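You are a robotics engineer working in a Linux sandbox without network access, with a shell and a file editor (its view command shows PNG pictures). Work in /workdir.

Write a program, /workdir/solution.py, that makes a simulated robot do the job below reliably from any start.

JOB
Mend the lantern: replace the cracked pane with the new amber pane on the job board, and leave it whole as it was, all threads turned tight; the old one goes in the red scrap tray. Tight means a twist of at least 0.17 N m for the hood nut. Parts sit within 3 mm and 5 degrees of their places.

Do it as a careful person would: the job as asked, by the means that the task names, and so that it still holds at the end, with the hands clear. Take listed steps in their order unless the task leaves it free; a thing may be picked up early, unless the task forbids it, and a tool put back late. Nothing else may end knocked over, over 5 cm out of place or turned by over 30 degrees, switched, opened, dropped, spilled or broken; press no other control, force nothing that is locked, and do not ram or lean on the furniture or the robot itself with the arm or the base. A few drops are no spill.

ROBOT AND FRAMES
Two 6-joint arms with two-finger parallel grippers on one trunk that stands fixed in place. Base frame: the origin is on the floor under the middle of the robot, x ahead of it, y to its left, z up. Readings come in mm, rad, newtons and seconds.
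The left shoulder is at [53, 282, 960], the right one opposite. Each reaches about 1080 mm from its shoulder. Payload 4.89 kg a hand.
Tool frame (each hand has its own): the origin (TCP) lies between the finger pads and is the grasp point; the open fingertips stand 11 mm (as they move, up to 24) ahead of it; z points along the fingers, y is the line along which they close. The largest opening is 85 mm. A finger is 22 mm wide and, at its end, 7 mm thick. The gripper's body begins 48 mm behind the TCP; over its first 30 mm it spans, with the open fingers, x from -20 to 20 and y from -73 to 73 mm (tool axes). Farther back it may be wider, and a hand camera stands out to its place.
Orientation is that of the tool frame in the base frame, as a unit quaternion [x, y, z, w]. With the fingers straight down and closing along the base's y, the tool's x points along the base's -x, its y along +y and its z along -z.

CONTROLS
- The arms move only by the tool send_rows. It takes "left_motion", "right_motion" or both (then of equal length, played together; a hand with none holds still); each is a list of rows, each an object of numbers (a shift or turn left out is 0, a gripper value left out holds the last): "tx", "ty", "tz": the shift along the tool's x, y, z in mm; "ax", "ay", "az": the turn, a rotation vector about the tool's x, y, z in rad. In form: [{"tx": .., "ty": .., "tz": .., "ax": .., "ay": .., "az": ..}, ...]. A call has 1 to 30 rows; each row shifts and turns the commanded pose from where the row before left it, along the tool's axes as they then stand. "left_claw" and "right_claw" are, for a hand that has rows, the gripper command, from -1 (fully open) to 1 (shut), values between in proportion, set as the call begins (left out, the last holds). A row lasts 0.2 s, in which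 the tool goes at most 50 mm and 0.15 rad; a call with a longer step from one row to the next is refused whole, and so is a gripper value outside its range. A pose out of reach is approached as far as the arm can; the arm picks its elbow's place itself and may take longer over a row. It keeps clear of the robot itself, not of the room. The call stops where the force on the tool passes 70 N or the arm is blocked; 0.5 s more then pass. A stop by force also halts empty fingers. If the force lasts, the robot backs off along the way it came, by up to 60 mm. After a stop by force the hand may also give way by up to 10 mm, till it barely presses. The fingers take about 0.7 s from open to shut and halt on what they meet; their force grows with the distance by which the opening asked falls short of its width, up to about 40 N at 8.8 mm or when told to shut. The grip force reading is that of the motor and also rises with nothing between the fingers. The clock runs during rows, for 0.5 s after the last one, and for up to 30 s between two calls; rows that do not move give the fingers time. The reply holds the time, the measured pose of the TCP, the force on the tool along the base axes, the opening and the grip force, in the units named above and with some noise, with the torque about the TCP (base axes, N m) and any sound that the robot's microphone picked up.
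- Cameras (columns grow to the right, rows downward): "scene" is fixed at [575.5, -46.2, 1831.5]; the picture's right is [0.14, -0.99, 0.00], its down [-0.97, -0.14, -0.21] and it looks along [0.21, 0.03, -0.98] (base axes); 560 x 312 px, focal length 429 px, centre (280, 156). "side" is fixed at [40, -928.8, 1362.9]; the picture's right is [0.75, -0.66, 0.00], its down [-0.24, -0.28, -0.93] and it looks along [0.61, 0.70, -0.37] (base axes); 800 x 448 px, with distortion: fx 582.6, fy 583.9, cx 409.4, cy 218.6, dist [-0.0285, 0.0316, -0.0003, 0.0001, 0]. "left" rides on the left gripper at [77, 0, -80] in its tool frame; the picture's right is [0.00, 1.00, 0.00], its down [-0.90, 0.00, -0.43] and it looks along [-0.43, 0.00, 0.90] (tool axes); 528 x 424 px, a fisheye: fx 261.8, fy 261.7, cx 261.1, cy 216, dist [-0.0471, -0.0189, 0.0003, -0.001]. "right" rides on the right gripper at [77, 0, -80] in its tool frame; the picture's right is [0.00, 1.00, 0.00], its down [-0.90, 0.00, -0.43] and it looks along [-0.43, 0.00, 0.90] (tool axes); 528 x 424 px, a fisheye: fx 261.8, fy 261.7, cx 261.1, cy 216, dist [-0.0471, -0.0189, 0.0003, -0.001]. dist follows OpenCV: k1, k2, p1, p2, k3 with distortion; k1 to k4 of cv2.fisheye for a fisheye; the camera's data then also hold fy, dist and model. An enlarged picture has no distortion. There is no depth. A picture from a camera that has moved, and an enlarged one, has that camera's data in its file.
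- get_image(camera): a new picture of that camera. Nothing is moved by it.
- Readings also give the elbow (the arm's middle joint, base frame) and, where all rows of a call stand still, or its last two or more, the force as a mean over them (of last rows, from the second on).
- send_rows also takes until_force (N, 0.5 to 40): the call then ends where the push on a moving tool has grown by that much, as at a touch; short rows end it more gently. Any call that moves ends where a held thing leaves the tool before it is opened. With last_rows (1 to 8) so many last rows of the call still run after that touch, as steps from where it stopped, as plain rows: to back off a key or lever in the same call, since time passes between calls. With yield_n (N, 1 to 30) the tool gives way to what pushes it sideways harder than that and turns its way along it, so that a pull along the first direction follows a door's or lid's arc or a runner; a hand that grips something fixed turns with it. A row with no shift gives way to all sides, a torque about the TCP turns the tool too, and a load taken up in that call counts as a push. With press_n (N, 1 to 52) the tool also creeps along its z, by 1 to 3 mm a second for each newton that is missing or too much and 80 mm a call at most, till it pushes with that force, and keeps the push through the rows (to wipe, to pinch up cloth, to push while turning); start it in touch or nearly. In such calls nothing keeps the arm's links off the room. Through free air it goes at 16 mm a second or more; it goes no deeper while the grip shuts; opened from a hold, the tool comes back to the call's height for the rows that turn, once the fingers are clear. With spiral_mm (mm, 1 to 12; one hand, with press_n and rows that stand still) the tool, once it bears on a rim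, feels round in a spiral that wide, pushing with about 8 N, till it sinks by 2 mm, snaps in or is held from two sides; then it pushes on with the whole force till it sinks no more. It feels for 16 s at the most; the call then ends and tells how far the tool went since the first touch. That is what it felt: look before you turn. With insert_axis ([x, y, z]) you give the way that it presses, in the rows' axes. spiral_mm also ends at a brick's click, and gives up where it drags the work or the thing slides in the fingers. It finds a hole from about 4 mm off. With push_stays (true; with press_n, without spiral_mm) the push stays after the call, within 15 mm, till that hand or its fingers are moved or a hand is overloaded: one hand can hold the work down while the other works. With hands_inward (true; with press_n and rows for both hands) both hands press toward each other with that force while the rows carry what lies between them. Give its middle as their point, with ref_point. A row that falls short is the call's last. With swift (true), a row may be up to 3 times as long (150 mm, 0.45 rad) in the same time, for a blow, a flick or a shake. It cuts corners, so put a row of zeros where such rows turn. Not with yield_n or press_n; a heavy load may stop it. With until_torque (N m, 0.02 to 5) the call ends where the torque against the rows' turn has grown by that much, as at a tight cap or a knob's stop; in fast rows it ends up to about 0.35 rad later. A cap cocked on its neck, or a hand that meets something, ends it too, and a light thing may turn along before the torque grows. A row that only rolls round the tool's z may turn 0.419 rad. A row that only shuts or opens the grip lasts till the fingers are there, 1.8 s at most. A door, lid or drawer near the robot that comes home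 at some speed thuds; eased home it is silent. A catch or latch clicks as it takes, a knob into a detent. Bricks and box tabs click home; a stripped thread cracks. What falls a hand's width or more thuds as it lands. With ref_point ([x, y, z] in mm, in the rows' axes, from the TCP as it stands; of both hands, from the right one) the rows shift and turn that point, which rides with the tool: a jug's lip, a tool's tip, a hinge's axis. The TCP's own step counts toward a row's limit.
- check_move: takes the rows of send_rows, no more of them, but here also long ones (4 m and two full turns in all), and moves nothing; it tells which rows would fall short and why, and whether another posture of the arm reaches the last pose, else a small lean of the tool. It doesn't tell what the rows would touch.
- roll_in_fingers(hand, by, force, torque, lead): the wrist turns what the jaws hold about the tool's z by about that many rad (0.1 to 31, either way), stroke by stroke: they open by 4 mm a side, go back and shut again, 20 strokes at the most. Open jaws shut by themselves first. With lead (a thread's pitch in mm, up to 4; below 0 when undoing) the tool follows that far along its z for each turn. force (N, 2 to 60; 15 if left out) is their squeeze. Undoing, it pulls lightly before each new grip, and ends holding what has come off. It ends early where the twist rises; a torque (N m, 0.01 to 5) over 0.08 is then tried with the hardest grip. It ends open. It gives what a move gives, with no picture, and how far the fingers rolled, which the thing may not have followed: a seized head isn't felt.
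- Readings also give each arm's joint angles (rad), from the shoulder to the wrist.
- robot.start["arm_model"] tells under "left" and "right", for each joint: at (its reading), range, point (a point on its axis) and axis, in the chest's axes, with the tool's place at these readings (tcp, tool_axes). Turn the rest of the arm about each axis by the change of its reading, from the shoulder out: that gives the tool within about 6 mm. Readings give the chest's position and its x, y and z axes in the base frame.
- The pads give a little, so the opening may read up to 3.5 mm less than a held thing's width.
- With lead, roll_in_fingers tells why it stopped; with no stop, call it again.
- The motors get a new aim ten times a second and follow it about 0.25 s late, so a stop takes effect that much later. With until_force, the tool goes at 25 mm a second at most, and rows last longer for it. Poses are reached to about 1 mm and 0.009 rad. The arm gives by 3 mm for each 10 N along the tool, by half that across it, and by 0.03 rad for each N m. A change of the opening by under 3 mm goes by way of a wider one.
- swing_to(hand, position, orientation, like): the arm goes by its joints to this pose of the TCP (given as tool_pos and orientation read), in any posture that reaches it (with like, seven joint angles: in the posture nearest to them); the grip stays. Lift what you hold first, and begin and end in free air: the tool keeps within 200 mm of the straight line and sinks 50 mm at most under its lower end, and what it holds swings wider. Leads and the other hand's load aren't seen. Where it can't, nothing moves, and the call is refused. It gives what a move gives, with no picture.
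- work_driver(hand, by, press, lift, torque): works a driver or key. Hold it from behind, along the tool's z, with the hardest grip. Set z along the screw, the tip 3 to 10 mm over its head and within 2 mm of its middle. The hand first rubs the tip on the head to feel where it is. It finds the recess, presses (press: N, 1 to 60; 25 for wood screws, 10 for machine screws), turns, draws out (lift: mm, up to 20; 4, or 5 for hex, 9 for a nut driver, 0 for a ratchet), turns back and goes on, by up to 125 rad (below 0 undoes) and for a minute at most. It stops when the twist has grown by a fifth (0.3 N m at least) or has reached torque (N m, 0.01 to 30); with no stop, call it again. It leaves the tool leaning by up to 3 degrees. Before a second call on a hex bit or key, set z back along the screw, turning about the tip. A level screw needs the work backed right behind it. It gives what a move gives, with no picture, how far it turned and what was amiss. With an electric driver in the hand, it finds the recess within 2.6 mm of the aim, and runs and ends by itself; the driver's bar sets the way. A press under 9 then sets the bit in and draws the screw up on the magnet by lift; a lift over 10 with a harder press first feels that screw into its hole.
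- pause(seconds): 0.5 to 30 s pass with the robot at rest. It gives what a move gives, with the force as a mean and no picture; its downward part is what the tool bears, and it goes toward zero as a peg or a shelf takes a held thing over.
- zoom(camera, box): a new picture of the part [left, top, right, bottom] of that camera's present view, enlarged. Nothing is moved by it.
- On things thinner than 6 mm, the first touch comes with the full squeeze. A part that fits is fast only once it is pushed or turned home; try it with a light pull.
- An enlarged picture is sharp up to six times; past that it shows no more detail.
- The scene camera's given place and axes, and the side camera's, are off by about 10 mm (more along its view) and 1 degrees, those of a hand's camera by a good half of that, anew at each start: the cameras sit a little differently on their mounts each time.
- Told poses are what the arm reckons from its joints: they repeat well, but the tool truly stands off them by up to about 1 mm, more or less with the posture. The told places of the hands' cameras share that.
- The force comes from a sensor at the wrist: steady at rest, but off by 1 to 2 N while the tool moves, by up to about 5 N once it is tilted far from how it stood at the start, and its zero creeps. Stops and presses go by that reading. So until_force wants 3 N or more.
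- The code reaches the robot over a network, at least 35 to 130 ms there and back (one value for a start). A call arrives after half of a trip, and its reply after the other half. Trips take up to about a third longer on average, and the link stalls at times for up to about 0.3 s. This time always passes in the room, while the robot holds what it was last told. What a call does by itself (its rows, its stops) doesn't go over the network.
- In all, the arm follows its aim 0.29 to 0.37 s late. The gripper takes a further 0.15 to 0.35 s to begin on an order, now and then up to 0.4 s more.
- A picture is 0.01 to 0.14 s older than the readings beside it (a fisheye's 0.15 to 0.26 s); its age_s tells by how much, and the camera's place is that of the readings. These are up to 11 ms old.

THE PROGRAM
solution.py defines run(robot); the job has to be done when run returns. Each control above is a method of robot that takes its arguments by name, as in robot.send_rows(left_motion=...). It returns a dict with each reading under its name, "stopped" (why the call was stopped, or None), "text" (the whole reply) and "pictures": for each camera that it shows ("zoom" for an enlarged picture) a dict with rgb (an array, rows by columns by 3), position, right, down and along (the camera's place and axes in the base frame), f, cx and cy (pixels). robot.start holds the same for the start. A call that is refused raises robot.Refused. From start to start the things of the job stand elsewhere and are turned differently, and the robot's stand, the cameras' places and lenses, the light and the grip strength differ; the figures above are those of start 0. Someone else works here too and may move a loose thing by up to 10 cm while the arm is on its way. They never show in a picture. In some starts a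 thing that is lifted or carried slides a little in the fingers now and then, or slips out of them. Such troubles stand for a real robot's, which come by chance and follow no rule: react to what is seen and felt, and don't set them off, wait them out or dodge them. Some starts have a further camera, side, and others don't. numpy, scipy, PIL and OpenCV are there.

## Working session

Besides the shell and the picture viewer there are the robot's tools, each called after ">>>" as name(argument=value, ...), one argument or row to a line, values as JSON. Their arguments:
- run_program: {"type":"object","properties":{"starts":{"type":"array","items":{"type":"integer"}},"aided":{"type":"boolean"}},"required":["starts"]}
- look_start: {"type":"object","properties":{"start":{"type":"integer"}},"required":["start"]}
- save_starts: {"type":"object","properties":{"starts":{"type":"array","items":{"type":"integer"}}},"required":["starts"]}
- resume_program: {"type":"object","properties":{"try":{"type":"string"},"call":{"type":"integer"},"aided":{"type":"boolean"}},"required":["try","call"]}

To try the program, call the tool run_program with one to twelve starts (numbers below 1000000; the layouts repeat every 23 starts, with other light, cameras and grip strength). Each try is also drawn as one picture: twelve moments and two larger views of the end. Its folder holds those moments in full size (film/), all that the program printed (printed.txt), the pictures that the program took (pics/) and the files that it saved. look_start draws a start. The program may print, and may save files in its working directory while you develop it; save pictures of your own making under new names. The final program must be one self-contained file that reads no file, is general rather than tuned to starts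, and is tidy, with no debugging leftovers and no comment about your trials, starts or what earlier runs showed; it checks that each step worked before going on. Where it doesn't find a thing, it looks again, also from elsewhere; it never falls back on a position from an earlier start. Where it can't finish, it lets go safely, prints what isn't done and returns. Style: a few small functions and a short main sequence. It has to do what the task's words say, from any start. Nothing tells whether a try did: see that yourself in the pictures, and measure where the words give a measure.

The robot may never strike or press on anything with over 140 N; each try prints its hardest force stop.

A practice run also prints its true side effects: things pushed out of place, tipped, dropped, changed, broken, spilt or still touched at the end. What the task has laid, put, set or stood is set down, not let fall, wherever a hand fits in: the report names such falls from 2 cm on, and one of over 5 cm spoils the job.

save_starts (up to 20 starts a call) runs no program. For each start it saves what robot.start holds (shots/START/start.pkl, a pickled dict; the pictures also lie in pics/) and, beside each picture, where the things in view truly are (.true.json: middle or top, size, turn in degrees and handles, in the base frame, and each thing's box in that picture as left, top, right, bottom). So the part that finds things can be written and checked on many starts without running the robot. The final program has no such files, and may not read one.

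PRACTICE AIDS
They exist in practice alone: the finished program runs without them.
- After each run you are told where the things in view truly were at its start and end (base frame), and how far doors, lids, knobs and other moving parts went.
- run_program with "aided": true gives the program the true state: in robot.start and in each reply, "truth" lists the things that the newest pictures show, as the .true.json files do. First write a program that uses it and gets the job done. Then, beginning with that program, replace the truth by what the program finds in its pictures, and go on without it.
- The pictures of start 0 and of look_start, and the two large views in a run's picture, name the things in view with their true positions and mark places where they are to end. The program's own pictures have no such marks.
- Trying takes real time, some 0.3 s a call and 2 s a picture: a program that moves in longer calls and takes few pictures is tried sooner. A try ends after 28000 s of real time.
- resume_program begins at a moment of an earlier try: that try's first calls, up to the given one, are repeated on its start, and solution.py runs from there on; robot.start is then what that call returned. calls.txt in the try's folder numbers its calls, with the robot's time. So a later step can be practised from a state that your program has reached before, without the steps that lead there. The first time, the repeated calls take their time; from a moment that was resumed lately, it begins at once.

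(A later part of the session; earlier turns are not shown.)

View /workdir/v/a.png

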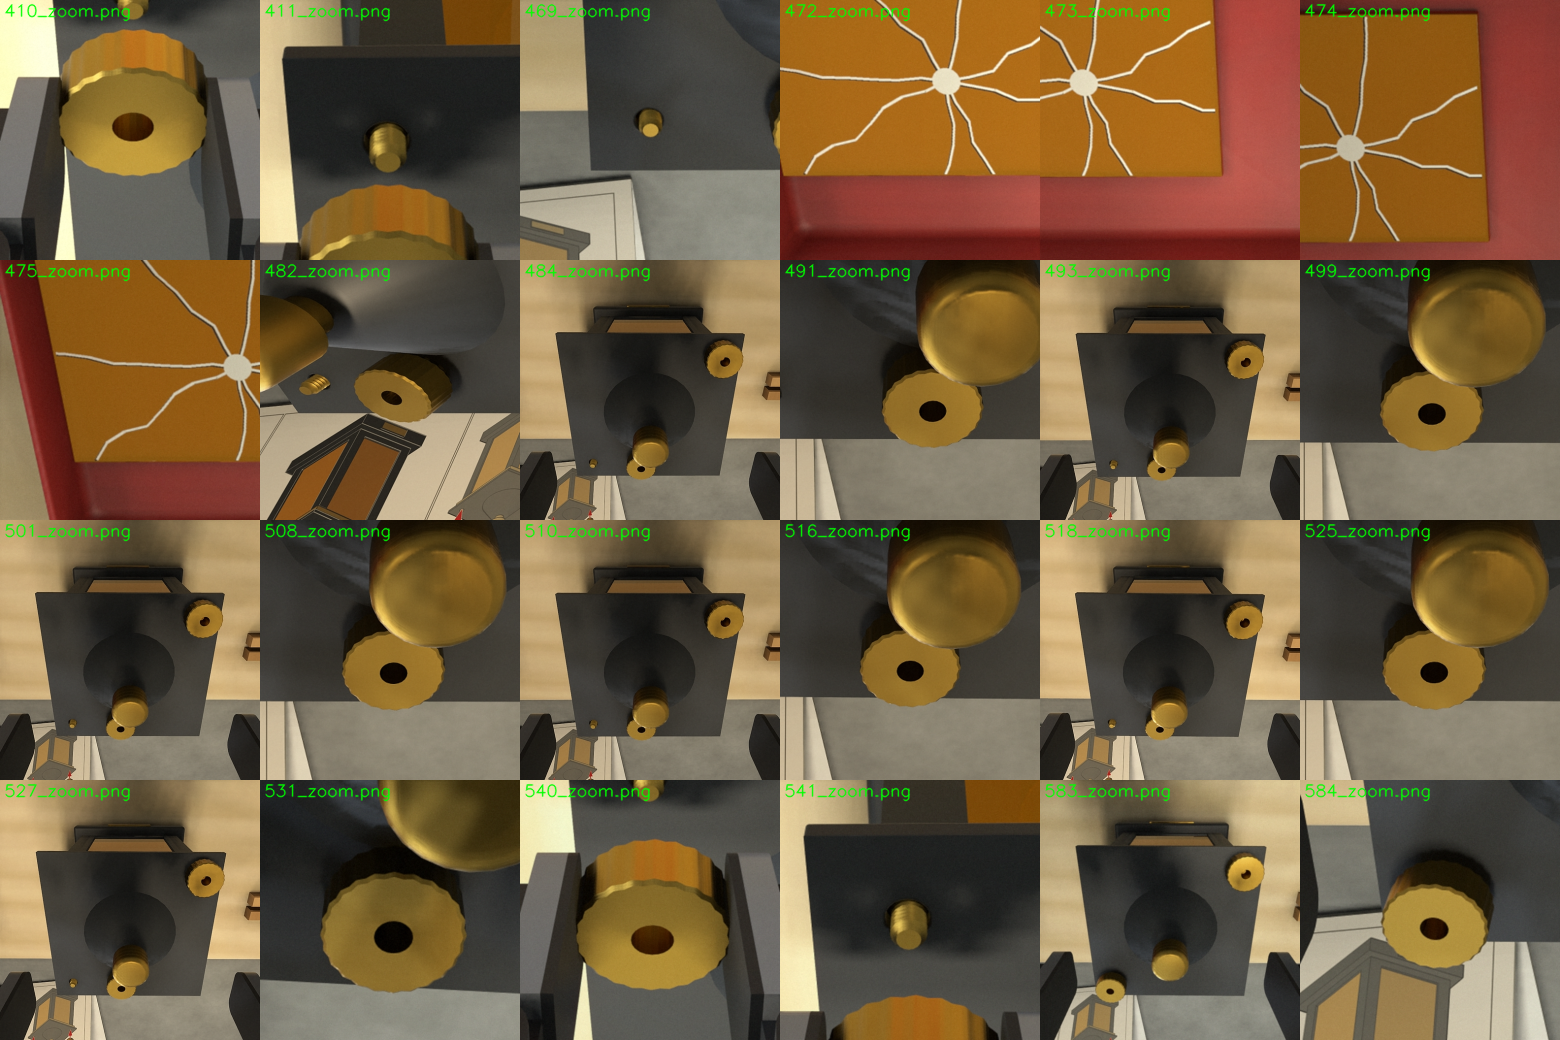

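View /workdir/runs/043_start163/film.png

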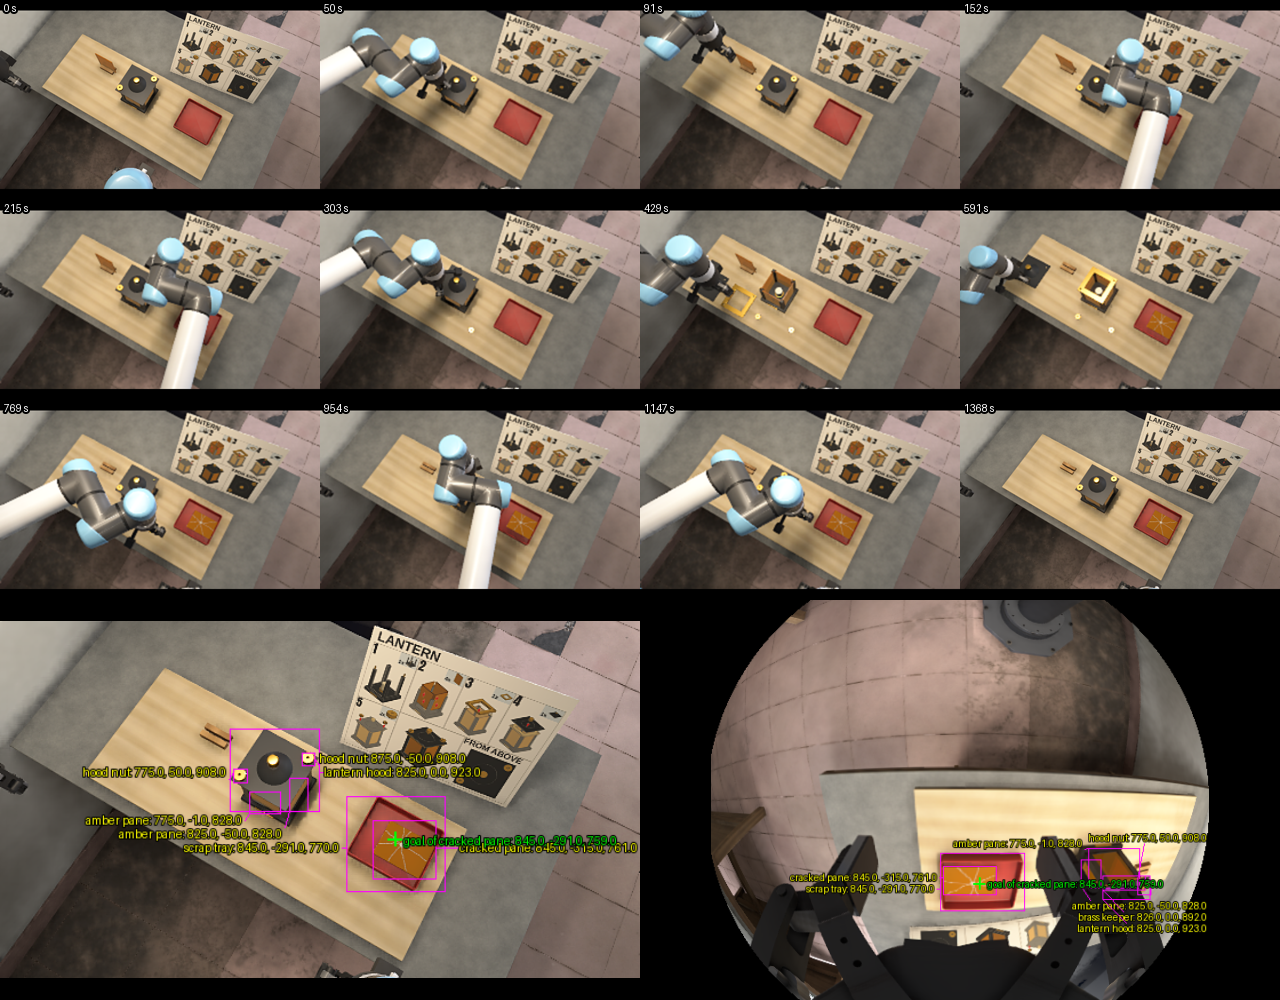

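```bash
cd /workdir && ls && cmp solution.py final_candidate3.py && wc -l src/* && cat mk.sh && cat src/f_job.py
```

```text
__pycache__
cov.py
cov2.py
ds.py
e1.py
e10.py
e11.py
e12.py
e13.py
e14.py
e15.py
e16.py
e17.py
e18.py
e19.py
e2.py
e20.py
e21.py
e22.py
e23.py
e24.py
e25.py
e26.py
e27.py
e28.py
e29.py
e3.py
e30.py
e4.py
e5.py
e6.py
e7.py
e8.py
e9.py
ed.py
final_candidate.py
final_candidate2.py
final_candidate3.py
fp.py
fp2.py
h130.py
hany.py
lg.sh
lib.py
mk.sh
mont.py
old
pics
pv.py
res.py
rp.py
runs
shots
solution.py
src
st.py
start0
summ.py
t1.py
t10.py
t11.py
t12.py
t13.py
t14.py
t15.py
t16.py
t17.py
t18.py
t19.py
t2.py
t20.py
t21.py
t22.py
t23.py
t24.py
t3.py
t30.py
t31.py
t32.py
t33.py
t34.py
t35.py
t4.py
t5.py
t6.py
t7.py
t8.py
t9.py
u1.py
u2.py
u3.py
u4.py
u5.py
u6.py
v
vt.py
   86 src/a_geom.py
  108 src/b_shapes.py
  156 src/c_vision.py
  110 src/d_arm.py
   70 src/dbg.py
  302 src/e_bench.py
  427 src/f_job.py
 1259 total
#!/bin/bash
cd /workdir; cat src/[a-f]_*.py > solution.py; [ "$1" = final ] || cat src/dbg.py >> solution.py; python3 -m py_compile solution.py && wc -l solution.py
# ---------------------------------------------------------------- getting to know the bench

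def find_lantern(bench):
    """Finds the closed lantern roughly, on a bench of unknown height."""
    arm, closed = bench.arms[0], Part('lantern', CLOSED, spins(2), 0.45)
    for part in bench.things:
        part.pose = None
    for x, y in ((720, 60), (650, 300), (600, -100)):
        bench.travel(arm, hand_pose((x, y, 1090), 0), 85)
        if bench.hunt(closed, range(680, 860, 30)):
            return bench.put(bench.lantern, closed.pose)
    raise Trouble('cannot find the lantern')


def calibrate(bench, arm):
    """Finds how the camera truly sits on a hand, from views of the lantern with the hand turned three ways."""
    corners = np.array([(x, y, 146) for x in (-60, 60) for y in (-60, 60)])
    rough, views = bench.lantern.pose, []

    def solved(x):
        return arm.told_camera @ pose(x[:3], x[3:6] / 100), rough @ pose((*x[6:8], 0), (0, 0, x[8] / 100))

    def errors(x):
        camera, lantern = solved(x)
        misses = [apply(tool @ camera, seen) - apply(lantern, corners) for tool, seen in views]
        return np.r_[np.ravel(misses), x[:3] / 50, x[3:6] / 5]

    for x, y, z, yaw in ((-105, 60, 335, 0), (-85, 30, 250, 0), (-85, 30, 250, 80), (-85, 30, 250, -80)):
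        bench.travel(arm, hand_pose(rough[:3, 3] + (x, y * arm.side, z), yaw * DEG), 85)
        picture = bench.look(bench.lantern, apply(bench.lantern.pose, CLOSED.points), 35)
        guesses = [picture.search(CLOSED, lifted(bench.lantern.pose, z), (30, 30), NEAR_TURNS, 3)[0] for z in (-12, 0, 12)]
        T, score = best(picture.fit(CLOSED, T, UNCALIBRATED, ROUGH, pose(apply(T, (0, 0, 146)))) for T in guesses)
        views.append((arm.tool, apply(inv(picture.camera) @ T, corners)))
        solution = least_squares(errors, np.zeros(9))
        if score < 0.5 or abs(solution.fun).max() > 4:
            raise Trouble(f'the {arm.name} camera does not make out the lantern')
        arm.camera, lantern = solved(solution.x)
        bench.put(bench.lantern, lantern)


def touch_height(bench, arm):
    """Settles the lantern's height, and with it the camera's, by a light touch on a nut."""
    top = max((apply(nut.pose, (0, 0, 14)) for nut in bench.nuts), key=lambda p: arm.spare_reach(hand_pose(p, 0)))
    bench.travel(arm, hand_pose(top + (0, 0, 50), 0), 0)
    if not arm.feel(hand_pose(top - (0, 0, 35), 0), 3, 2):
        raise Trouble('the nut is not where it was seen')
    error = apply(arm.tool, (0, 0, 23.5))[2] - top[2]
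    arm.settle(lifted(arm.aim, 40))
    arm.camera = pose((0, 0, -error)) @ arm.camera
    bench.put(bench.lantern, lifted(bench.lantern.pose, error))
    bench.level = bench.lantern.pose[2, 3]


def find_board(bench):
    """Finds the board's edges, if they show."""
    bench.view(bench.lantern.pose[:3, 3] - (130, 0, 0))
    picture = bench.look(bench.board)
    guesses = picture.search(BOARD, bench.lantern.pose, (120, 200), NEAR_TURNS, 5)
    T, score = best(picture.fit(BOARD, T, RESTING, ROUGH) for T in guesses)
    bench.put(bench.board, T if score > bench.board.enough else None)


def shows_crack(bench, slot):
    """Whether a pane has thin pale lines on it."""
    T = bench.lantern.pose @ slot
    view = hand_pose(apply(T, (-65, 0, 175)), np.clip(yaw_of(T), -70 * DEG, 70 * DEG), 28 * DEG)
    bench.travel(min(bench.arms, key=lambda arm: arm.strain(view)), view, 85)
    picture = bench.look(bench.lantern)
    face = np.stack(np.meshgrid(0, np.arange(-34, 34, 0.5), np.arange(12, 100, 0.5)), -1)[:, 0]
    blue = sample(picture.colours, picture.project(apply(T, face)))[..., 2]
    return np.percentile(cv2.morphologyEx(blue, cv2.MORPH_TOPHAT, np.ones((9, 9))), 97) > 0.25


def survey(bench):
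    find_lantern(bench)
    calibrate(bench, bench.arms[0])
    touch_height(bench, bench.arms[0])
    find_board(bench)
    bench.locate(bench.new)
    calibrate(bench, bench.arms[1])
    *near, rear = sorted(SLOTS, key=lambda slot: (bench.lantern.pose @ slot)[0, 3])
    bench.old.seat = bench.new.seat = next((slot for slot in near if shows_crack(bench, slot)), rear)
    bench.lantern.shape = FRAME + copies(PANE, [slot for slot in SLOTS if slot is not bench.old.seat])
    bench.put(bench.lantern, bench.lantern.pose)
    bench.locate(bench.tray)
    return True


# ---------------------------------------------------------------- taking and placing

SLANT = 30 * DEG
OFFSETS = [pose((x, y, 0)) for x, y in ((0, 0), (0, 0), (1, 0), (-1, 0), (0, 1), (0, -1), (1, 1), (-1, -1), (1, -1), (-1, 1))]


def reach_round(bench, arm, part, grip):
    """Takes a close look at a part and brings the open fingers round it."""
    def above(clearance):
        T = grasp(part, part.pose, grip)
        return lifted(T, part.shape.heights(part.pose)[1] + clearance - gripper(0).heights(T)[0])

    bench.travel(arm, above(40), part.width + 16)
    if not bench.sight(part, 0.2):
        raise Trouble(f'the {part.name} is no longer where it was')
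    arm.settle(above(8), until_force=8)
    T = grasp(part, part.pose, grip)
    if arm.feel(T):
        if distance(arm.tool, T) > 5:
            raise Trouble(f'the fingers bumped into something at the {part.name}')
        arm.move(lifted(arm.aim, 2))


def lift_out(bench, arm, part, height, force, step):
    """Lifts a gripped part, unless it is stuck."""
    low, arm.part = arm.aim, part
    if part in bench.mounted:
        bench.mounted.remove(part)
    if arm.feel(lifted(low, height), force, step):
        arm.move(low)
        arm.release(part.width + 16)
        raise Trouble(f'the {part.name} is stuck')


def take(bench, part, way):
    """Picks a part up as planned."""
    if way is None:
        raise Trouble(f'no hand can get at the {part.name}')
    arm, part.pose = way.arm, way.start
    arm.failed.append(way.start @ way.grip)
    reach_round(bench, arm, part, way.grip)
    arm.hold = inv(arm.tool) @ part.pose
    arm.grip(part)
    arm.failed.pop()
    lift_out(bench, arm, part, 25, 8, 5)


def lower(bench, goal, approach=(0, 0, 16)):
    """Carries the held part near a goal and lowers it till it bears."""
    arm, shift = bench.arm, pose(approach)
    bench.travel(arm, shift @ goal @ inv(arm.hold))
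    if not arm.feel(inv(shift) @ goal @ inv(arm.hold), 3, 2.5):
        raise Trouble(f'nothing bears the {arm.part.name}')


def set_down(bench, goal):
    part = bench.arm.part
    lower(bench, goal)
    bench.arm.release(part.width + 16)
    bench.put(part, goal)


def lay_down(bench, goal, length):
    """Stands the held plate aslant on its lower edge and lets its top edge down on a finger; gives its pose then."""
    arm, foot, path = bench.arm, goal @ pitch(-SLANT), []
    lower(bench, goal, 40 * goal[:3, 2])
    arm.release(40)
    for angle in np.linspace(SLANT + 9 * DEG, 86 * DEG, 20):
        edge = apply(pitch(angle), (0, 0, length))
        point = edge + apply(pitch(SLANT), (-21, 0, 21.5 - min(28, (edge[2] - 8) / np.cos(SLANT))))
        path.append(pose(apply(foot, point), rotvec(arm.aim)))
    arm.follow(path, until_force=5)
    arm.feel(arm.aim @ pose((0, 0, -12)), 4, 3)
    return foot @ pose((0, 0, 1)) @ pitch(90 * DEG)


def insert(bench, seat):
    """Lets the held part down into a close fit, feeling round a little where it catches."""
    arm, part = bench.arm, bench.arm.part
    bench.travel(arm, lifted(seat, part.depth + 14) @ inv(arm.hold))
    for offset in OFFSETS:
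        bench.sight_held()
        T = offset @ seat @ inv(arm.hold)
        arm.settle(lifted(T, part.depth + 5))
        touched = arm.feel(lifted(T, part.depth - 8), 4, 2) or arm.feel(lifted(T, -14), 5)
        if touched and distance(arm.tool, T) < min(part.depth / 2, 12):
            arm.release(part.width + 20)
            return bench.put(part, seat)
        arm.move(lifted(T, part.depth + 12), still=1)
    raise Trouble(f'the {part.name} does not go into its seat')


def way_to_park(bench, part, spots, holds):
    """The plan to set a part down right way up, or else in a way from which it can be righted."""
    goals = None
    for rest in part.rests:
        places = [spot @ T @ rest for spot in spots for T in spins(4)]
        goals = places if goals is None else [T for T in places if bench.plan(part, T, goals)]
        if way := bench.plan(part, part.pose, goals[:4], holds) or bench.plan(part, part.pose, goals[4:], holds):
            return way


def turn_over(bench, hood, spots):
    """Pinches the raised edge of the overturned hood, so that it hangs from the fingers, and lays it down."""
    lying = max((hood.pose @ T for T in spins(4)), key=lambda T: T[2, 0]) @ inv(ON_EDGE)
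    holds = grips((0, 0, 114), (90, -90), (0, 15, -15))
    plate, hood.pose = Part(hood.name, HOOD.at(ON_EDGE), [pose()], 0.5, grips=holds, width=24, pose=lying), None
    goals = [spot @ pose((52, 0, 1), (0, 0, np.pi)) @ pitch(SLANT) for spot in spots]
    for angle in np.array((24, 36, 48)) * DEG:
        hanging = pose((0, 0, 122)) @ pitch(angle) @ pose((0, 0, -122))
        if way := bench.plan(plate, lying @ hanging, goals):
            reach_round(bench, way.arm, plate, hanging @ way.grip)
            way.arm.follow([way.arm.aim], opening=0)
            plate.width, way.arm.hold = 4, inv(way.grip)
            lift_out(bench, way.arm, plate, 60, 25, 5)
            return bench.put(hood, lay_down(bench, way.goal, 132) @ ON_EDGE)
    raise Trouble('no hand can get at the overturned hood')


def park(bench, part):
    """Puts a part by on the board."""
    spots = bench.free_spots(part)
    if on_stud(bench, part):
        arm = unscrew(bench, part)
        set_down(bench, spots[0] @ spin(arm.heading(spots[0][:3, 3])))
    elif bench.is_overturned(part, part.pose):
        turn_over(bench, part, spots)
    else:
        way = way_to_park(bench, part, spots, part.grips) or way_to_park(bench, part, spots, part.odd_grips)
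        take(bench, part, way)
        set_down(bench, way.goal)


def scrap(bench, pane):
    bench.locate(bench.tray)
    way = bench.plan(pane, pane.pose, [bench.tray.pose @ T @ pose((-72, 0, 5)) @ pitch(SLANT) for T in spins(4)[1::2]])
    take(bench, pane, way)
    bench.put(pane, lay_down(bench, way.goal, 115))


def fit_in(bench, part):
    """Sets a part into its seat in the lantern, or first puts it where that can be done from."""
    way = bench.plan(part, part.pose, [bench.lantern.pose @ part.seat])
    if way is None and part.parking:
        return park(bench, part)
    bench.locate(bench.lantern, way and way.arm)
    bench.sight_studs()
    take(bench, part, way)
    insert(bench, bench.lantern.pose @ part.seat)
    bench.mounted.append(part)


# ---------------------------------------------------------------- the nuts

PITCH = 1.0
Stroke = namedtuple('Stroke', 'arm grip yaw half step')


def on_stud(bench, part):
    return part in bench.nuts and min(distance(part.pose, bench.lantern.pose @ seat) for seat in STUDS) < 9


def stroke_at(bench, foot):
    """How to turn a nut there: the arm, its grip, its yaw at mid stroke, half the stroke and a row's share of it."""
    arm = max(bench.arms, key=lambda a: a.spare_reach(hand_pose(foot, 0)) - 5 * a.side)
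    for lean, half in np.array([(0, 150), (12, 65), (16, 60), (22, 50), (28, 40)]) * DEG:
        grip = hand_pose((0, 0, 7.8 + 11 * np.sin(lean)), 0, lean)
        yaw = arm.heading(foot) - (0.15 * arm.side if lean else 0)
        poses = [pose(foot + (0, 0, z), (0, 0, yaw + turn)) @ grip for z, turn in ((14, -half), (14, half), (62, 0))]
        if min(map(arm.spare_reach, poses)) > 10:
            return Stroke(arm, grip, yaw, half, 0.28 if lean else 0.41)
    raise Trouble('a nut is out of reach')


def turn(stroke, axis, to, rise=0, opening=None, **options):
    """Swings the hand about a thread's axis, to an angle from mid stroke; a rise of None follows the thread."""
    arm = stroke.arm
    angle = to - yaw_of(spin(-stroke.yaw) @ arm.aim)
    rise = PITCH * angle / (2 * np.pi) if rise is None else rise
    step = 0.28 if 'until_torque' in options else stroke.step
    return arm.follow([arm.aim] + arc(arm.aim, axis, angle, rise, step), opening, swift=True, **options)


def follows_pull(arm):
    """Pulls lightly at the gripped nut; if the thread holds it, goes back."""
    low, height = arm.aim, arm.tool[2, 3]
    arm.move(lifted(low, 3), still=1)
    if arm.tool[2, 3] - height > 1.4:
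        return True
    arm.follow([low])
    return False


def unscrew(bench, nut):
    """Turns a nut off its stud; gives the arm that then holds it."""
    stroke = stroke_at(bench, nut.pose[:3, 3])
    arm = stroke.arm
    nut.pose = pose(nut.pose[:3, 3], (0, 0, stroke.yaw))
    reach_round(bench, arm, nut, stroke.grip)
    axis = nut.pose[:3, 3]
    for _ in range(int(8 * np.pi / stroke.half)):
        turn(stroke, axis, -stroke.half, opening=34)
        turn(stroke, axis, stroke.half, None, opening=0, still=1)
        if follows_pull(arm):
            arm.hold = inv(stroke.grip)
            lift_out(bench, arm, nut, 10, 4, 2)
            turn(stroke, axis, 0, 10)
            return arm
    raise Trouble(f'the {nut.name} does not come off')


def start_thread(bench, stroke, nut):
    """Sets the held nut on its stud and turns it till the thread holds; gives the thread's axis."""
    arm = stroke.arm

    def hand(foot, height, angle):
        return pose(foot + (0, 0, height), (0, 0, stroke.yaw + angle)) @ inv(arm.hold)

    foot = (bench.lantern.pose @ nut.seat)[:3, 3]
    bench.travel(arm, hand(foot, 45, 0))
    turn(stroke, foot, stroke.half, -15, still=2)
    for offset in OFFSETS:
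        bench.sight_held()
        foot = apply(offset, bench.sight_stud(nut.seat))
        arm.settle(hand(foot, 10, stroke.half))
        arm.feel(hand(foot, -2, stroke.half), 3, 1.5)
        arm.move(lifted(arm.aim, -1))
        turn(stroke, foot, -stroke.half, None, still=2)
        if not follows_pull(arm):
            arm.part = None
            return foot
        lift_out(bench, arm, nut, 10, 4, 2)
        turn(stroke, foot, stroke.half, 15, still=2)
    raise Trouble(f'the thread of the {nut.name} does not catch')


def tighten(stroke, axis, nut):
    """Turns a seated nut on in small steps; gives the twist that the last steps took."""
    arm = stroke.arm

    def twist():
        return arm.read('ft_torque')[2] + np.cross(arm.tool[:3, 3] - axis, arm.read('wrist_force'))[2] / 1000

    arm.release(34)
    turn(stroke, axis, 0.3)
    arm.settle(pose(axis, (0, 0, stroke.yaw + 0.3)) @ stroke.grip)
    zero, twists = twist(), [0, 0]
    arm.grip(nut)
    while len(twists) < 18 and np.mean(twists[-3:]) < 0.25:
        arm.follow(arc(arm.aim, axis, -0.04))
        twists.append(twist() - zero)
    arm.release(34)
    return np.mean(twists[-3:])


def screw_on(bench, nut):
    bench.locate(bench.lantern)
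    stroke = stroke_at(bench, (bench.lantern.pose @ nut.seat)[:3, 3])
    _, _, twin = bench.easiest(stroke.arm, nut, [nut.pose], stroke.grip)
    if twin is None or on_stud(bench, nut):
        return park(bench, nut)
    take(bench, nut, Way(stroke.arm, stroke.grip, nut.pose @ twin, None))
    axis = start_thread(bench, stroke, nut)
    bench.put(nut, pose(axis))
    for _ in range(int(8 * np.pi / stroke.half)):
        turn(stroke, axis, stroke.half, opening=34)
        seated = turn(stroke, axis, -stroke.half, None, opening=0, until_torque=0.12)
        if seated and (twist := tighten(stroke, axis, nut)) > 0.22:
            print(f'The {nut.name} is tight at {twist:.2f} N m.')
            return bench.mounted.append(nut)
    raise Trouble(f'the {nut.name} does not get tight')


# ---------------------------------------------------------------- the job

def is_off(bench, part):
    low, high = part.shape.heights(pose())
    return part.shape.heights(part.pose)[1] < bench.level + high - low + 16


def is_scrapped(bench, pane):
    return bool((abs(apply(inv(bench.tray.pose) @ pane.pose, PANE.points) - (0, 0, 15)) < (76, 86, 17)).all())


def is_on(bench, part):
    return part in bench.mounted


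def let_go(bench):
    """Puts a held part back where it came from, or else lowers it onto what is below; lifts the open hand clear."""
    arm = bench.arm
    try:
        if arm.part:
            (set_down if arm.part.parking else insert)(bench, arm.part.pose)
    except Trouble as trouble:
        print(trouble)
        if arm.part:
            arm.part = None
            arm.feel(lifted(arm.aim, bench.level + 25 - arm.aim[2, 3]))
    arm.release(min(85, arm.read('opening') + 12))
    arm.follow(line(arm.aim, bench.over(arm.aim), 12), until_force=15)


def work_on(bench, part, work, done):
    """Looks afresh at a part; tells whether it is done, and if not, has a go at it."""
    bench.locate(part)
    if done(bench, part):
        return True
    work(bench, part)


def persist(bench, step, *details):
    """Repeats a step till it tells of success."""
    for _ in range(14):
        try:
            if step(bench, *details):
                return
        except Trouble as trouble:
            print(trouble)
            let_go(bench)
    raise Trouble('giving up')


def run(robot):
    bench = Bench(robot)
    near, far = bench.nuts
    steps = ([(part, park, is_off) for part in (far, near, bench.hood, bench.keeper)] + [(bench.old, scrap, is_scrapped)]
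             + [(part, fit_in, is_on) for part in (bench.new, bench.keeper, bench.hood)]
             + [(nut, screw_on, is_on) for nut in (near, far)])
    try:
        persist(bench, survey)
        while steps:
            persist(bench, work_on, *steps[0])
            steps.pop(0)
        bench.rest()
        print('The lantern is mended.')
    except (Trouble, robot.Refused) as trouble:
        let_go(bench)
        print(f'{trouble}; not done:', ', '.join(f'{work.__name__} {part.name}' for part, work, _ in steps))
```

```bash
cd /workdir && cat src/d_arm.py src/e_bench.py
```

```text
# ---------------------------------------------------------------- the arms

class Arm:
    """One arm, its camera and the part it holds (camera, hold: poses in the tool), and the grips that have failed."""

    def __init__(self, robot, name):
        self.robot, self.name, self.reply = robot, name, robot.start
        self.side = 1 if name == 'left' else -1
        self.shoulder = np.add(robot.start['chest position'], (60, 420 * self.side, 0))
        self.lens = robot.start['pictures'][name]
        axes = Rotation.from_matrix(np.column_stack([self.lens[key] for key in ('right', 'down', 'along')]))
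        self.camera = self.told_camera = inv(self.tool) @ pose(self.lens['position'], axes.as_rotvec())
        self.aim = self.tool
        self.part, self.hold, self.failed = None, None, []

    def read(self, key):
        return np.array(self.reply[f'{self.name}_{key}'], float)

    @property
    def tool(self):
        return pose(self.read('tool_pos'), Rotation.from_quat(self.read('orientation')).as_rotvec())

    def heading(self, point):
        """Direction of the arm's plane when its wrist is over a point."""
        x, y = (point - self.shoulder)[:2]
        return np.arctan2(y, x) + self.side * np.arcsin(134 / max(134, np.hypot(x, y)))

    def roll(self, T):
        return yaw_of(spin(-self.heading(T[:3, 3])) @ T)

    def spare_reach(self, T):
        """By how many mm the arm is short of being stretched at a tool pose."""
        wrist = apply(T, WRIST_JOINT)
        plane = spin(self.heading(wrist))
        link = np.cross(T[:3, 2], plane[:3, 1])
        x, _, z = apply(inv(plane), wrist - 100 * link / np.linalg.norm(link) - self.shoulder)
        return 817 - np.hypot(x, z)

    def strain(self, T):
        """How awkward a tool pose is."""
        tilt = np.arccos(np.clip(-T[2, 2], -1, 1))
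        if tilt > 60 * DEG or abs(self.roll(T)) > 140 * DEG or self.spare_reach(T) < 10:
            return np.inf
        failures = sum(distance(T, F) < 15 and np.linalg.norm(rotvec(inv(F) @ T)) < 20 * DEG for F in self.failed)
        return abs(self.roll(T) + 0.1 * self.side) + 2 * tilt - self.spare_reach(T) / 1000 + max(0, failures - 1)

    def picture(self, points=None, margin=0):
        """The camera's whole view, or enlarged about some points with a margin in mm."""
        if points is None:
            return self.robot.get_image(camera=self.name)['pictures'][self.name]
        around = points[:, None] + margin * np.vstack([np.eye(3), -np.eye(3)])
        at = project(self.lens, self.tool @ self.camera, around)
        size = np.array(self.lens['rgb'].shape[1::-1])
        low = np.clip((at.real.min(), at.imag.min()), (40, 0), size - (80, 40))
        high = np.clip((at.real.max(), at.imag.max()), low + 40, size - (40, 0))
        return self.robot.zoom(camera=self.name, box=[int(edge) for edge in (*low, *high)])['pictures']['zoom']

    def row_to(self, T):
        step = inv(self.aim) @ T
        shift, turn = step[:3, 3].round(1), rotvec(step).round(3)
        if abs(shift).max() < 0.15 and abs(turn).max() < 0.0015:
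            shift, turn = np.zeros(3), np.zeros(3)
        self.aim = self.aim @ pose(shift, turn)
        return dict(zip(('tx', 'ty', 'tz', 'ax', 'ay', 'az'), map(float, (*shift, *turn))))

    def follow(self, poses, opening=None, still=0, **options):
        """Goes through tool poses; tells whether the robot stopped on the way."""
        poses = poses + poses[-1:] * still
        if opening is not None:
            options[f'{self.name}_claw'] = 1 - opening / 42.5
        for first in range(0, len(poses), 30):
            rows = [self.row_to(T) for T in poses[first:first + 30]]
            self.reply = self.robot.send_rows(**{f'{self.name}_motion': rows}, **options)
            if self.reply['stopped']:
                self.aim = self.tool
                break
        if self.part and self.read('opening') < self.part.width / 2:
            part, self.part = self.part, None
            part.fell_at = self.tool
            raise Trouble(f'the {part.name} slipped out of the fingers')
        return bool(self.reply['stopped'])

    def move(self, *corners, **options):
        step = 25 if self.part else 45
        poses = [T for a, b in zip((self.aim, *corners), corners) for T in line(a, b, step) + [b]]
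        if self.follow(poses, **options):
            raise Trouble(f'the {self.name} arm was stopped: {self.reply["stopped"]}')

    def settle(self, T, **options):
        """Goes to a pose in free air, and once more by what it missed it."""
        self.move(T, still=1, **options)
        if distance(self.tool, T) > 0.5:
            self.aim = self.tool
            self.move(T, still=1)

    def feel(self, T, force=4, step=5):
        """Goes slowly to a pose; tells whether the hand met something."""
        return self.follow(line(self.aim, T, step), until_force=force)

    def grip(self, part):
        self.follow([self.aim], opening=0)
        if abs(self.read('opening') - part.width) > 3:
            raise Trouble(f'the fingers missed the {part.name}')

    def release(self, opening):
        self.part = None
        self.follow([self.aim], opening, still=1)
        self.aim = self.tool


# ---------------------------------------------------------------- the things on the bench

RESTING = np.array((3, 3, 0.1, 0.001, 0.001, 0.05))
LEVEL = np.array((10, 10, 15, 0.002, 0.002, 0.1))
TUMBLED = np.array((10, 10, 15, 0.2, 0.2, 0.2))
UNCALIBRATED = np.array((10, 10, 20, 0.02, 0.02, 0.1))
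IN_HAND = np.array((1, 1, 4, 0.01, 0.01, 0.01))
BRASS, AMBER, RED = ((0.05, 0.45), (0.4, 1.3)), ((0.35, 0.5), (0.8, 2.5)), ((0.55, -0.1), (1.3, 0.35))
VIEWPOINTS = ((0, 220), (-130, 0), (0, -220), (-60, -350), (-60, 350))
NEAR_TURNS, ALL_TURNS = np.arange(-12, 13, 4) * DEG, np.arange(-90, 90, 6) * DEG

Way = namedtuple('Way', 'arm grip start goal')


@dataclass(eq=False)
class Part:
    name: str
    shape: Shape
    twins: list                 # own poses in which it looks and works the same
    enough: float               # the least score of a true fit
    tint: tuple = None          # bounds of its colour, where that tells it from the rest
    rests: tuple = (pose(),)    # the ways it can lie, the right one first
    grips: list = ()            # tool poses in its own frame
    width: float = 0            # between the fingers
    seat: np.ndarray = None     # its place in the lantern
    depth: float = 0            # how far it slides into its seat
    parking: tuple = None       # where to put it by, from the lantern, and how much room it takes
    odd_grips: list = ()        # for tight corners
    pose: np.ndarray = None
    fell_at: np.ndarray = None


def grips(point, yaws, leans):
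    return [hand_pose(point, yaw * DEG, lean * DEG) for yaw in yaws for lean in leans]


def make_nut(name, seat, parking):
    rests = (pose(), pose((-9, 0, 12.2)) @ pitch(90 * DEG), pose((0, 0, 14)) @ pitch(180 * DEG))
    leans = (0, 15, -15, 25, -25, 30, 35, -35, 55, -55, 90, -90, 180)
    holds = grips((0, 0, 9), [0], leans) + grips((-5.5, 0, 9), [0], [-145])
    skews = [pose((x, 0, 0), (0, 0, twist * DEG)) for x in (0, 7, -7) for twist in (0, 20, -20)]
    on_rim = grips((0, 0, 9), [0], (55, -55, 75, -75, 90, -90, 105, -105, 125, -125))
    odd = grips((0, 0, 9), [0], (150, -150, 165, -165)) + [grip @ skew for grip in on_rim for skew in skews]
    return Part(name, NUT, spins(24), 0.6, BRASS, rests, holds, 24.5, seat, 5, parking, odd)


def make_pane(name, rest):
    holds = grips((0, 0, 90), [90], (0, 5, 10, 15, 20, 25, 30))
    return Part(name, PANE, spins(2), 0.45, AMBER, (rest,), holds, 4, SLOTS[0], 116)


def make_keeper():
    flip = pose((0, 0, 10), np.pi * np.sqrt((0.5, 0.5, 0)))
    holds = [T @ grip for T in spins(4)[:2] for grip in grips((0, 50, 7.5), (0, 180), (0, 15, -15, 30, -30))]
    return Part('keeper', KEEPER, [T @ side for T in spins(2) for side in (pose(), flip)], 0.5, BRASS, grips=holds, width=20,
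                seat=pose((0, 0, 132)), depth=19, parking=(-118, 150, 68))


def make_hood():
    rests = (pose(), *(T @ pose((0, 0, 47)) @ pitch(-138 * DEG) for T in spins(2)))
    holds = grips((0, 0, 43), (0, 45, 90, 135), (10, 20, 30, -15, -30))
    return Part('hood', HOOD, spins(2), 0.5, None, rests, holds, 23.5, pose((0, 0, 142)), 9, (-118, 315, 72))


class Bench:
    """What is known of the things on the bench, and the ways to look at them and to reach them."""

    def __init__(self, robot):
        self.arms = [Arm(robot, 'left'), Arm(robot, 'right')]
        self.arm = self.arms[1]
        self.lantern = Part('lantern', FRAME + copies(PANE, SLOTS[1:]), spins(2), 0.5)
        self.board = Part('board', BOARD, spins(2), 0.65)
        self.tray = Part('scrap tray', TRAY, spins(2), 0.45, RED)
        self.nuts = [make_nut('near nut', STUDS[0], (-140, 30, 32)), make_nut('far nut', STUDS[1], (-115, -130, 32))]
        self.hood, self.keeper = make_hood(), make_keeper()
        self.old, self.new = make_pane('cracked pane', pose((0, 0, 2)) @ pitch(90 * DEG)), make_pane('new pane', pose())
        self.mounted = [self.old, self.keeper, self.hood, *self.nuts]
        self.things = [self.board, self.lantern, self.tray, self.new, *self.mounted]
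        self.level = None  # height of the board's top

    def shape_of(self, part):
        return sum((p.shape.at(p.seat) for p in self.mounted if part is self.lantern), part.shape)

    def others(self, part):
        skipped = [part, *self.mounted] if part is self.lantern else [part]
        return sum((p.shape.at(p.pose) for p in self.things if p not in skipped and p.pose is not None), Shape())

    def put(self, part, T):
        part.pose, part.fell_at = T, None
        for inner in self.mounted if part is self.lantern else []:
            self.put(inner, T @ inner.seat)

    def is_overturned(self, part, T):
        return part is self.hood and T[2, 2] < 0

    def ground(self, point):
        """Height of the board under a point, or of the bench beside it."""
        inside = np.array([(*point[:2], self.level - BOARD_THICKNESS / 2)])
        on_board = self.board.pose is None or BOARD.at(self.board.pose).contains(inside)
        return self.level if on_board else self.level - BOARD_THICKNESS

    # -- moving

    def over(self, T, part=None, hold=None):
        """A tool pose raised till the fingers, and a part in them, would pass over everything."""
        hand = gripper(0) if hold is None else gripper(0) + part.shape.at(hold)
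        ceiling = self.others(part).points[:, 2].max(initial=0) + 15
        return lifted(T, max(0, ceiling - hand.heights(T)[0]))

    def travel(self, arm, T, opening=None):
        """Up, across and warily down to a pose; the other arm steps aside."""
        if arm is not self.arm:
            self.rest()
            self.arm = arm
        load = (arm.part, arm.hold) if arm.part else ()
        up, above, roll = self.over(arm.aim, *load), self.over(T, *load), arm.roll(T) - arm.roll(arm.aim)
        halfway = arc(up, up[:3, 3], roll / 2)[-1:] if abs(roll) > 120 * DEG else []
        arm.move(up, *halfway, above, still=1, opening=opening)
        if distance(above, T) > 1 and arm.follow(line(above, T, 12), still=2, until_force=8):
            raise Trouble(f'the {arm.name} hand met something on its way down')

    def rest(self):
        self.travel(self.arm, hand_pose(self.arm.shoulder + (480, -80 * self.arm.side, 100), 0))

    def clears(self, part, T):
        """Whether the hand can come straight down to a pose, with the wrist between the board's ends and so off the walls."""
        if abs(apply(T, WRIST_JOINT)[1] - self.lantern.pose[1, 3]) > BOARD_LENGTH / 2:
            return False
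        things = self.others(part) + block(4000, 4000, 0, self.ground(T[:3, 3]) - 3)
        hands = ((gripper(part.width + 16) + WRIST).at(lifted(T, rise)) for rise in range(0, 160, 20))
        return not any(things.contains(hand.points) or hand.contains(things.points) for hand in hands)

    def easiest(self, arm, part, places, grip):
        """The least strain with which an arm holds a part at one of some places: strain, place and twin."""
        ways = [(arm.strain(T @ twin @ grip), T, twin) for T in places for twin in part.twins]
        for strain, T, twin in sorted((way for way in ways if way[0] < np.inf), key=lambda way: way[0]):
            tool = grasp(part, T @ twin, grip)
            in_reach = arm.spare_reach(self.over(tool, part, inv(grip))) > 10
            if in_reach and distance(tool, T @ twin @ grip) < 9 and self.clears(part, tool):
                return strain, T, twin
        return np.inf, None, None

    def plan(self, part, start, goals, holds=None):
        """The easiest way to carry a part from a pose to one of some goals, or None."""
        least, way = np.inf, None
        for arm in self.arms:
            for grip in part.grips if holds is None else holds:
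                first, _, before = self.easiest(arm, part, [start], grip)
                second, goal, after = self.easiest(arm, part, goals if first < least else [], grip)
                if first + second < least:
                    least, way = first + second, Way(arm, after @ grip, start @ before @ inv(after), goal)
        return way

    # -- looking

    def view(self, point, arm=None):
        """Takes a camera over a point, or as near to that as an arm reaches."""
        arms = [arm] if arm else sorted(self.arms, key=lambda a: a is not self.arm)
        for back in range(30, 600, 40):
            for arm in arms:
                for lean in np.arange(0, 21, 5) * DEG:
                    T = self.over(hand_pose((point[0] - back, point[1], self.level + 230), 0, lean))
                    if arm.spare_reach(T) > 15:
                        return self.travel(arm, T, 85)
        raise Trouble('no arm reaches a place to look from')

    def viewpoints(self):
        return [self.lantern.pose[:3, 3] + (x, y * self.arm.side, 0) for x, y in VIEWPOINTS]

    def look(self, part, points=None, margin=0):
        arm = self.arm
        hand = gripper(round(float(arm.read('opening')))).at(arm.tool)
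        return Picture(arm.picture(points, margin), arm.tool @ arm.camera, hand + self.others(part))

    def sight(self, part, slack=0):
        """Fits a resting part where it is thought to be; tells whether it is there."""
        T, score = self.look(part, apply(part.pose, part.shape.points), 8).fit(part.shape, part.pose, RESTING)
        if score < part.enough - slack:
            return False
        self.put(part, T)
        return True

    def sight_held(self):
        """Measures how the held part sits in the fingers."""
        arm, part = self.arm, self.arm.part
        picture = self.look(part, apply(arm.tool @ arm.hold, part.shape.points), 8)
        guesses = [arm.tool @ pose((0, 0, slide)) @ arm.hold for slide in (0, 4, 8)]
        fits = (picture.fit(part.shape, T, IN_HAND, axes=arm.tool @ pose((0, 0, GRIP_AHEAD))) for T in guesses)
        T, score = best(fits, guesses[0], 0.005)
        if score > part.enough:
            arm.hold = inv(arm.tool) @ T

    def sight_stud(self, seat):
        """Where the nut of a stud is to sit."""
        guess = self.lantern.pose @ seat
        picture = self.look(self.arm.part, guess[None, :3, 3], 16)
        fits = (picture.fit(STUD, T, RESTING, FINE) for T in [guess, *picture.search(STUD, guess, (6, 6), [0], 1)[:2]])
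        T, score = best(fits, guess, 0.03)
        return (T if score > 0.5 else guess)[:3, 3]

    def sight_studs(self):
        """Sharpens the lantern's pose by its two studs."""
        a, b = (self.sight_stud(seat) for seat in STUDS)
        self.put(self.lantern, pose((*(a + b)[:2] / 2, self.level), (0, 0, np.arctan2(*(b - a)[1::-1]) + 45 * DEG)))

    def grounded(self, picture, part, T, score):
        """Slides a fit along the line of sight onto the ground, unless it may lie on something else."""
        if self.level is None:
            return T, score
        shape = self.shape_of(part)
        middle = apply(T, shape.points).mean(0)
        afloat, ray = min(T[2, 3], shape.heights(T)[0]) - self.ground(middle), middle - picture.eye
        if afloat < 7 or part.seat is None or self.ground(middle) < self.level:
            T, resting = picture.fit(shape, pose(-afloat * ray / ray[2]) @ T, RESTING, FINE)
            return T, max(resting, score - 0.03 * abs(afloat))
        return T, score if afloat < 35 or distance(T, self.lantern.pose, 2) < 110 else 0

    def identify(self, part, guess):
        """Fits a part near a guess, in any of the ways it may lie; tells whether it is there."""
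        shape = self.shape_of(part)
        picture = self.look(part, apply(guess, shape.points), 20)
        picture.blot_out_cover()
        guesses = [guess, *picture.search(shape, guess, (15, 15), NEAR_TURNS, 3)]
        if part in (self.hood, self.keeper):
            guesses += [T @ spin(90 * DEG) for T in guesses]
        if part in self.nuts:
            ground = pose((*apply(guess, (0, 0, 9))[:2], shape.heights(guess)[0]))
            upright, on_rim, upturned = part.rests
            for rest in upright, upturned, *(T @ on_rim for T in spins(18)):
                guesses += picture.search(shape, ground @ rest, (18, 18), [0], 2)[:2]

        ways = [(LEVEL, FINE, 0), (LEVEL, ROUGH + FINE[-2:], 0)] + [(TUMBLED, ROUGH + FINE[-2:], 0.1)] * bool(part.parking)
        fits = []
        for (doubt, reaches, penalty), T in product(ways, guesses):
            T, score = self.grounded(picture, part, *picture.fit(shape, T, doubt, reaches))
            fits.append((T, score - penalty - 0.22 * self.is_overturned(part, T)))
        T, score = max(fits, key=lambda fit: (fit[1] - 0.4) * len(shape.at(fit[0]).seen_from(picture.eye)))
        if score < part.enough or part.tint and picture.share_of_tint(apply(T, shape.points), part.tint) < 0.15:
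            return False
        self.put(part, T)
        return True

    def hunt(self, part, levels):
        """Searches the camera's whole view for a part that lies at one of some heights, or has fallen on the lantern."""
        shape, picture = self.shape_of(part), self.look(part)
        picture.blot_out_cover()
        if part.tint:
            picture.keep_tint(part.tint)
        rests, turns = (part.rests[:1], [0]) if part in self.nuts else (part.rests, ALL_TURNS)
        areas = [(pose((*picture.eye[:2] + (100, 0), z)) @ rest, (220, 300), LEVEL) for z in levels for rest in rests]
        if part.parking:
            areas.append((lifted(self.lantern.pose, 144), (75, 75), TUMBLED))
        fits = [(T, picture.fit(shape, T, doubt, ROUGH)[1]) for middle, extent, doubt in areas
                for T in picture.search(shape, middle, extent, turns, 5)]
        return any(self.identify(part, T) for T, score in sorted(fits, key=lambda fit: -fit[1])[:4] if score > 0.2)

    def search_round(self, part):
        """Hunts for a part from one viewpoint after another."""
        first = [] if part.fell_at is None else [part.fell_at[:3, 3]]
        for point in first + self.viewpoints():
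            self.view(point)
            if self.hunt(part, [self.level]):
                return
        raise Trouble(f'cannot find the {part.name}')

    def locate(self, part, arm=None):
        """Looks for a part where it is thought to be, and if it is not there, all round."""
        if part in self.mounted:
            self.locate(self.lantern)
            if self.sight(part) and distance(part.pose, self.lantern.pose @ part.seat) < 3:
                return
            self.mounted.remove(part)
        if part.pose is not None:
            self.view(part.pose[:3, 3], arm)
            if self.identify(part, part.pose):
                return
        self.search_round(part)

    def free_spots(self, part):
        """Places on the bare board with room for a part, the nearest to its parking place first."""
        x, y, room = part.parking
        wish = self.lantern.pose[:3, 3] + (x, y, 0)
        grid = wish + np.stack(np.meshgrid(*[np.arange(-600, 601, 4)] * 2, 0), -1)[:, :, 0]
        by_lantern = np.linalg.norm(grid - self.lantern.pose[:3, 3], axis=2) < 180
        for point in wish + (60, 0, 0), *self.viewpoints():
            self.view(point)
            patches = self.look(part).patches(grid.reshape(-1, 3)).reshape(by_lantern.shape)
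            bare = patches == 1 + np.bincount(patches[by_lantern], minlength=2)[1:].argmax()
            roomy, spots = binary_erosion(bare, np.ones((3, 3)), room // 4), []
            for spot in sorted(grid[roomy], key=lambda p: np.linalg.norm(p - wish)):
                if len(spots) < 6 and all(np.linalg.norm(spot - other) > 25 for other in spots):
                    spots.append(spot)
            if spots:
                return [pose(spot) for spot in spots]
        raise Trouble(f'no room for the {part.name} on the board')


def grasp(part, T, grip):
    """The tool pose of a grip, raised so that the fingertips clear what the part stands on."""
    return lifted(T @ grip, max(0, part.shape.heights(T)[0] + 1.5 - gripper(0).heights(T @ grip)[0]))
```

```bash
cd /workdir && ls runs | tail -60 | tr '\n' ' '; echo; ls runs/* -d | wc -l; grep -r "nut slipped" runs --include=printed.txt -c | grep -v ":0" 
```

```text
031_start112 031_start113 031_start114 031_start115 032_start108 033_start115 034_start116 034_start117 034_start118 034_start119 034_start120 034_start121 034_start122 034_start123 034_start124 034_start125 034_start126 034_start127 035_start128 035_start129 035_start130 035_start131 035_start132 035_start133 035_start134 035_start135 035_start136 035_start137 035_start138 035_start139 036_start130 037_start130 038_start130 039_start130 040_start140 040_start141 040_start142 040_start143 040_start144 040_start145 040_start146 040_start147 040_start148 040_start149 040_start150 040_start151 041_start150 042_start150 043_start152 043_start153 043_start154 043_start155 043_start156 043_start157 043_start158 043_start159 043_start160 043_start161 043_start162 043_start163 
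185
runs/034_start125/printed.txt:1
runs/040_start150/printed.txt:1
runs/024_start79/printed.txt:1
runs/040_start145/printed.txt:1
runs/022_start48/printed.txt:2
runs/035_start138/printed.txt:1
runs/031_start112/printed.txt:1
runs/031_start108/printed.txt:2
runs/043_start158/printed.txt:1
runs/021_start9/printed.txt:1
runs/025_start83/printed.txt:1
runs/021_start1/printed.txt:1
runs/039_start130/printed.txt:2
runs/034_start121/printed.txt:1
```

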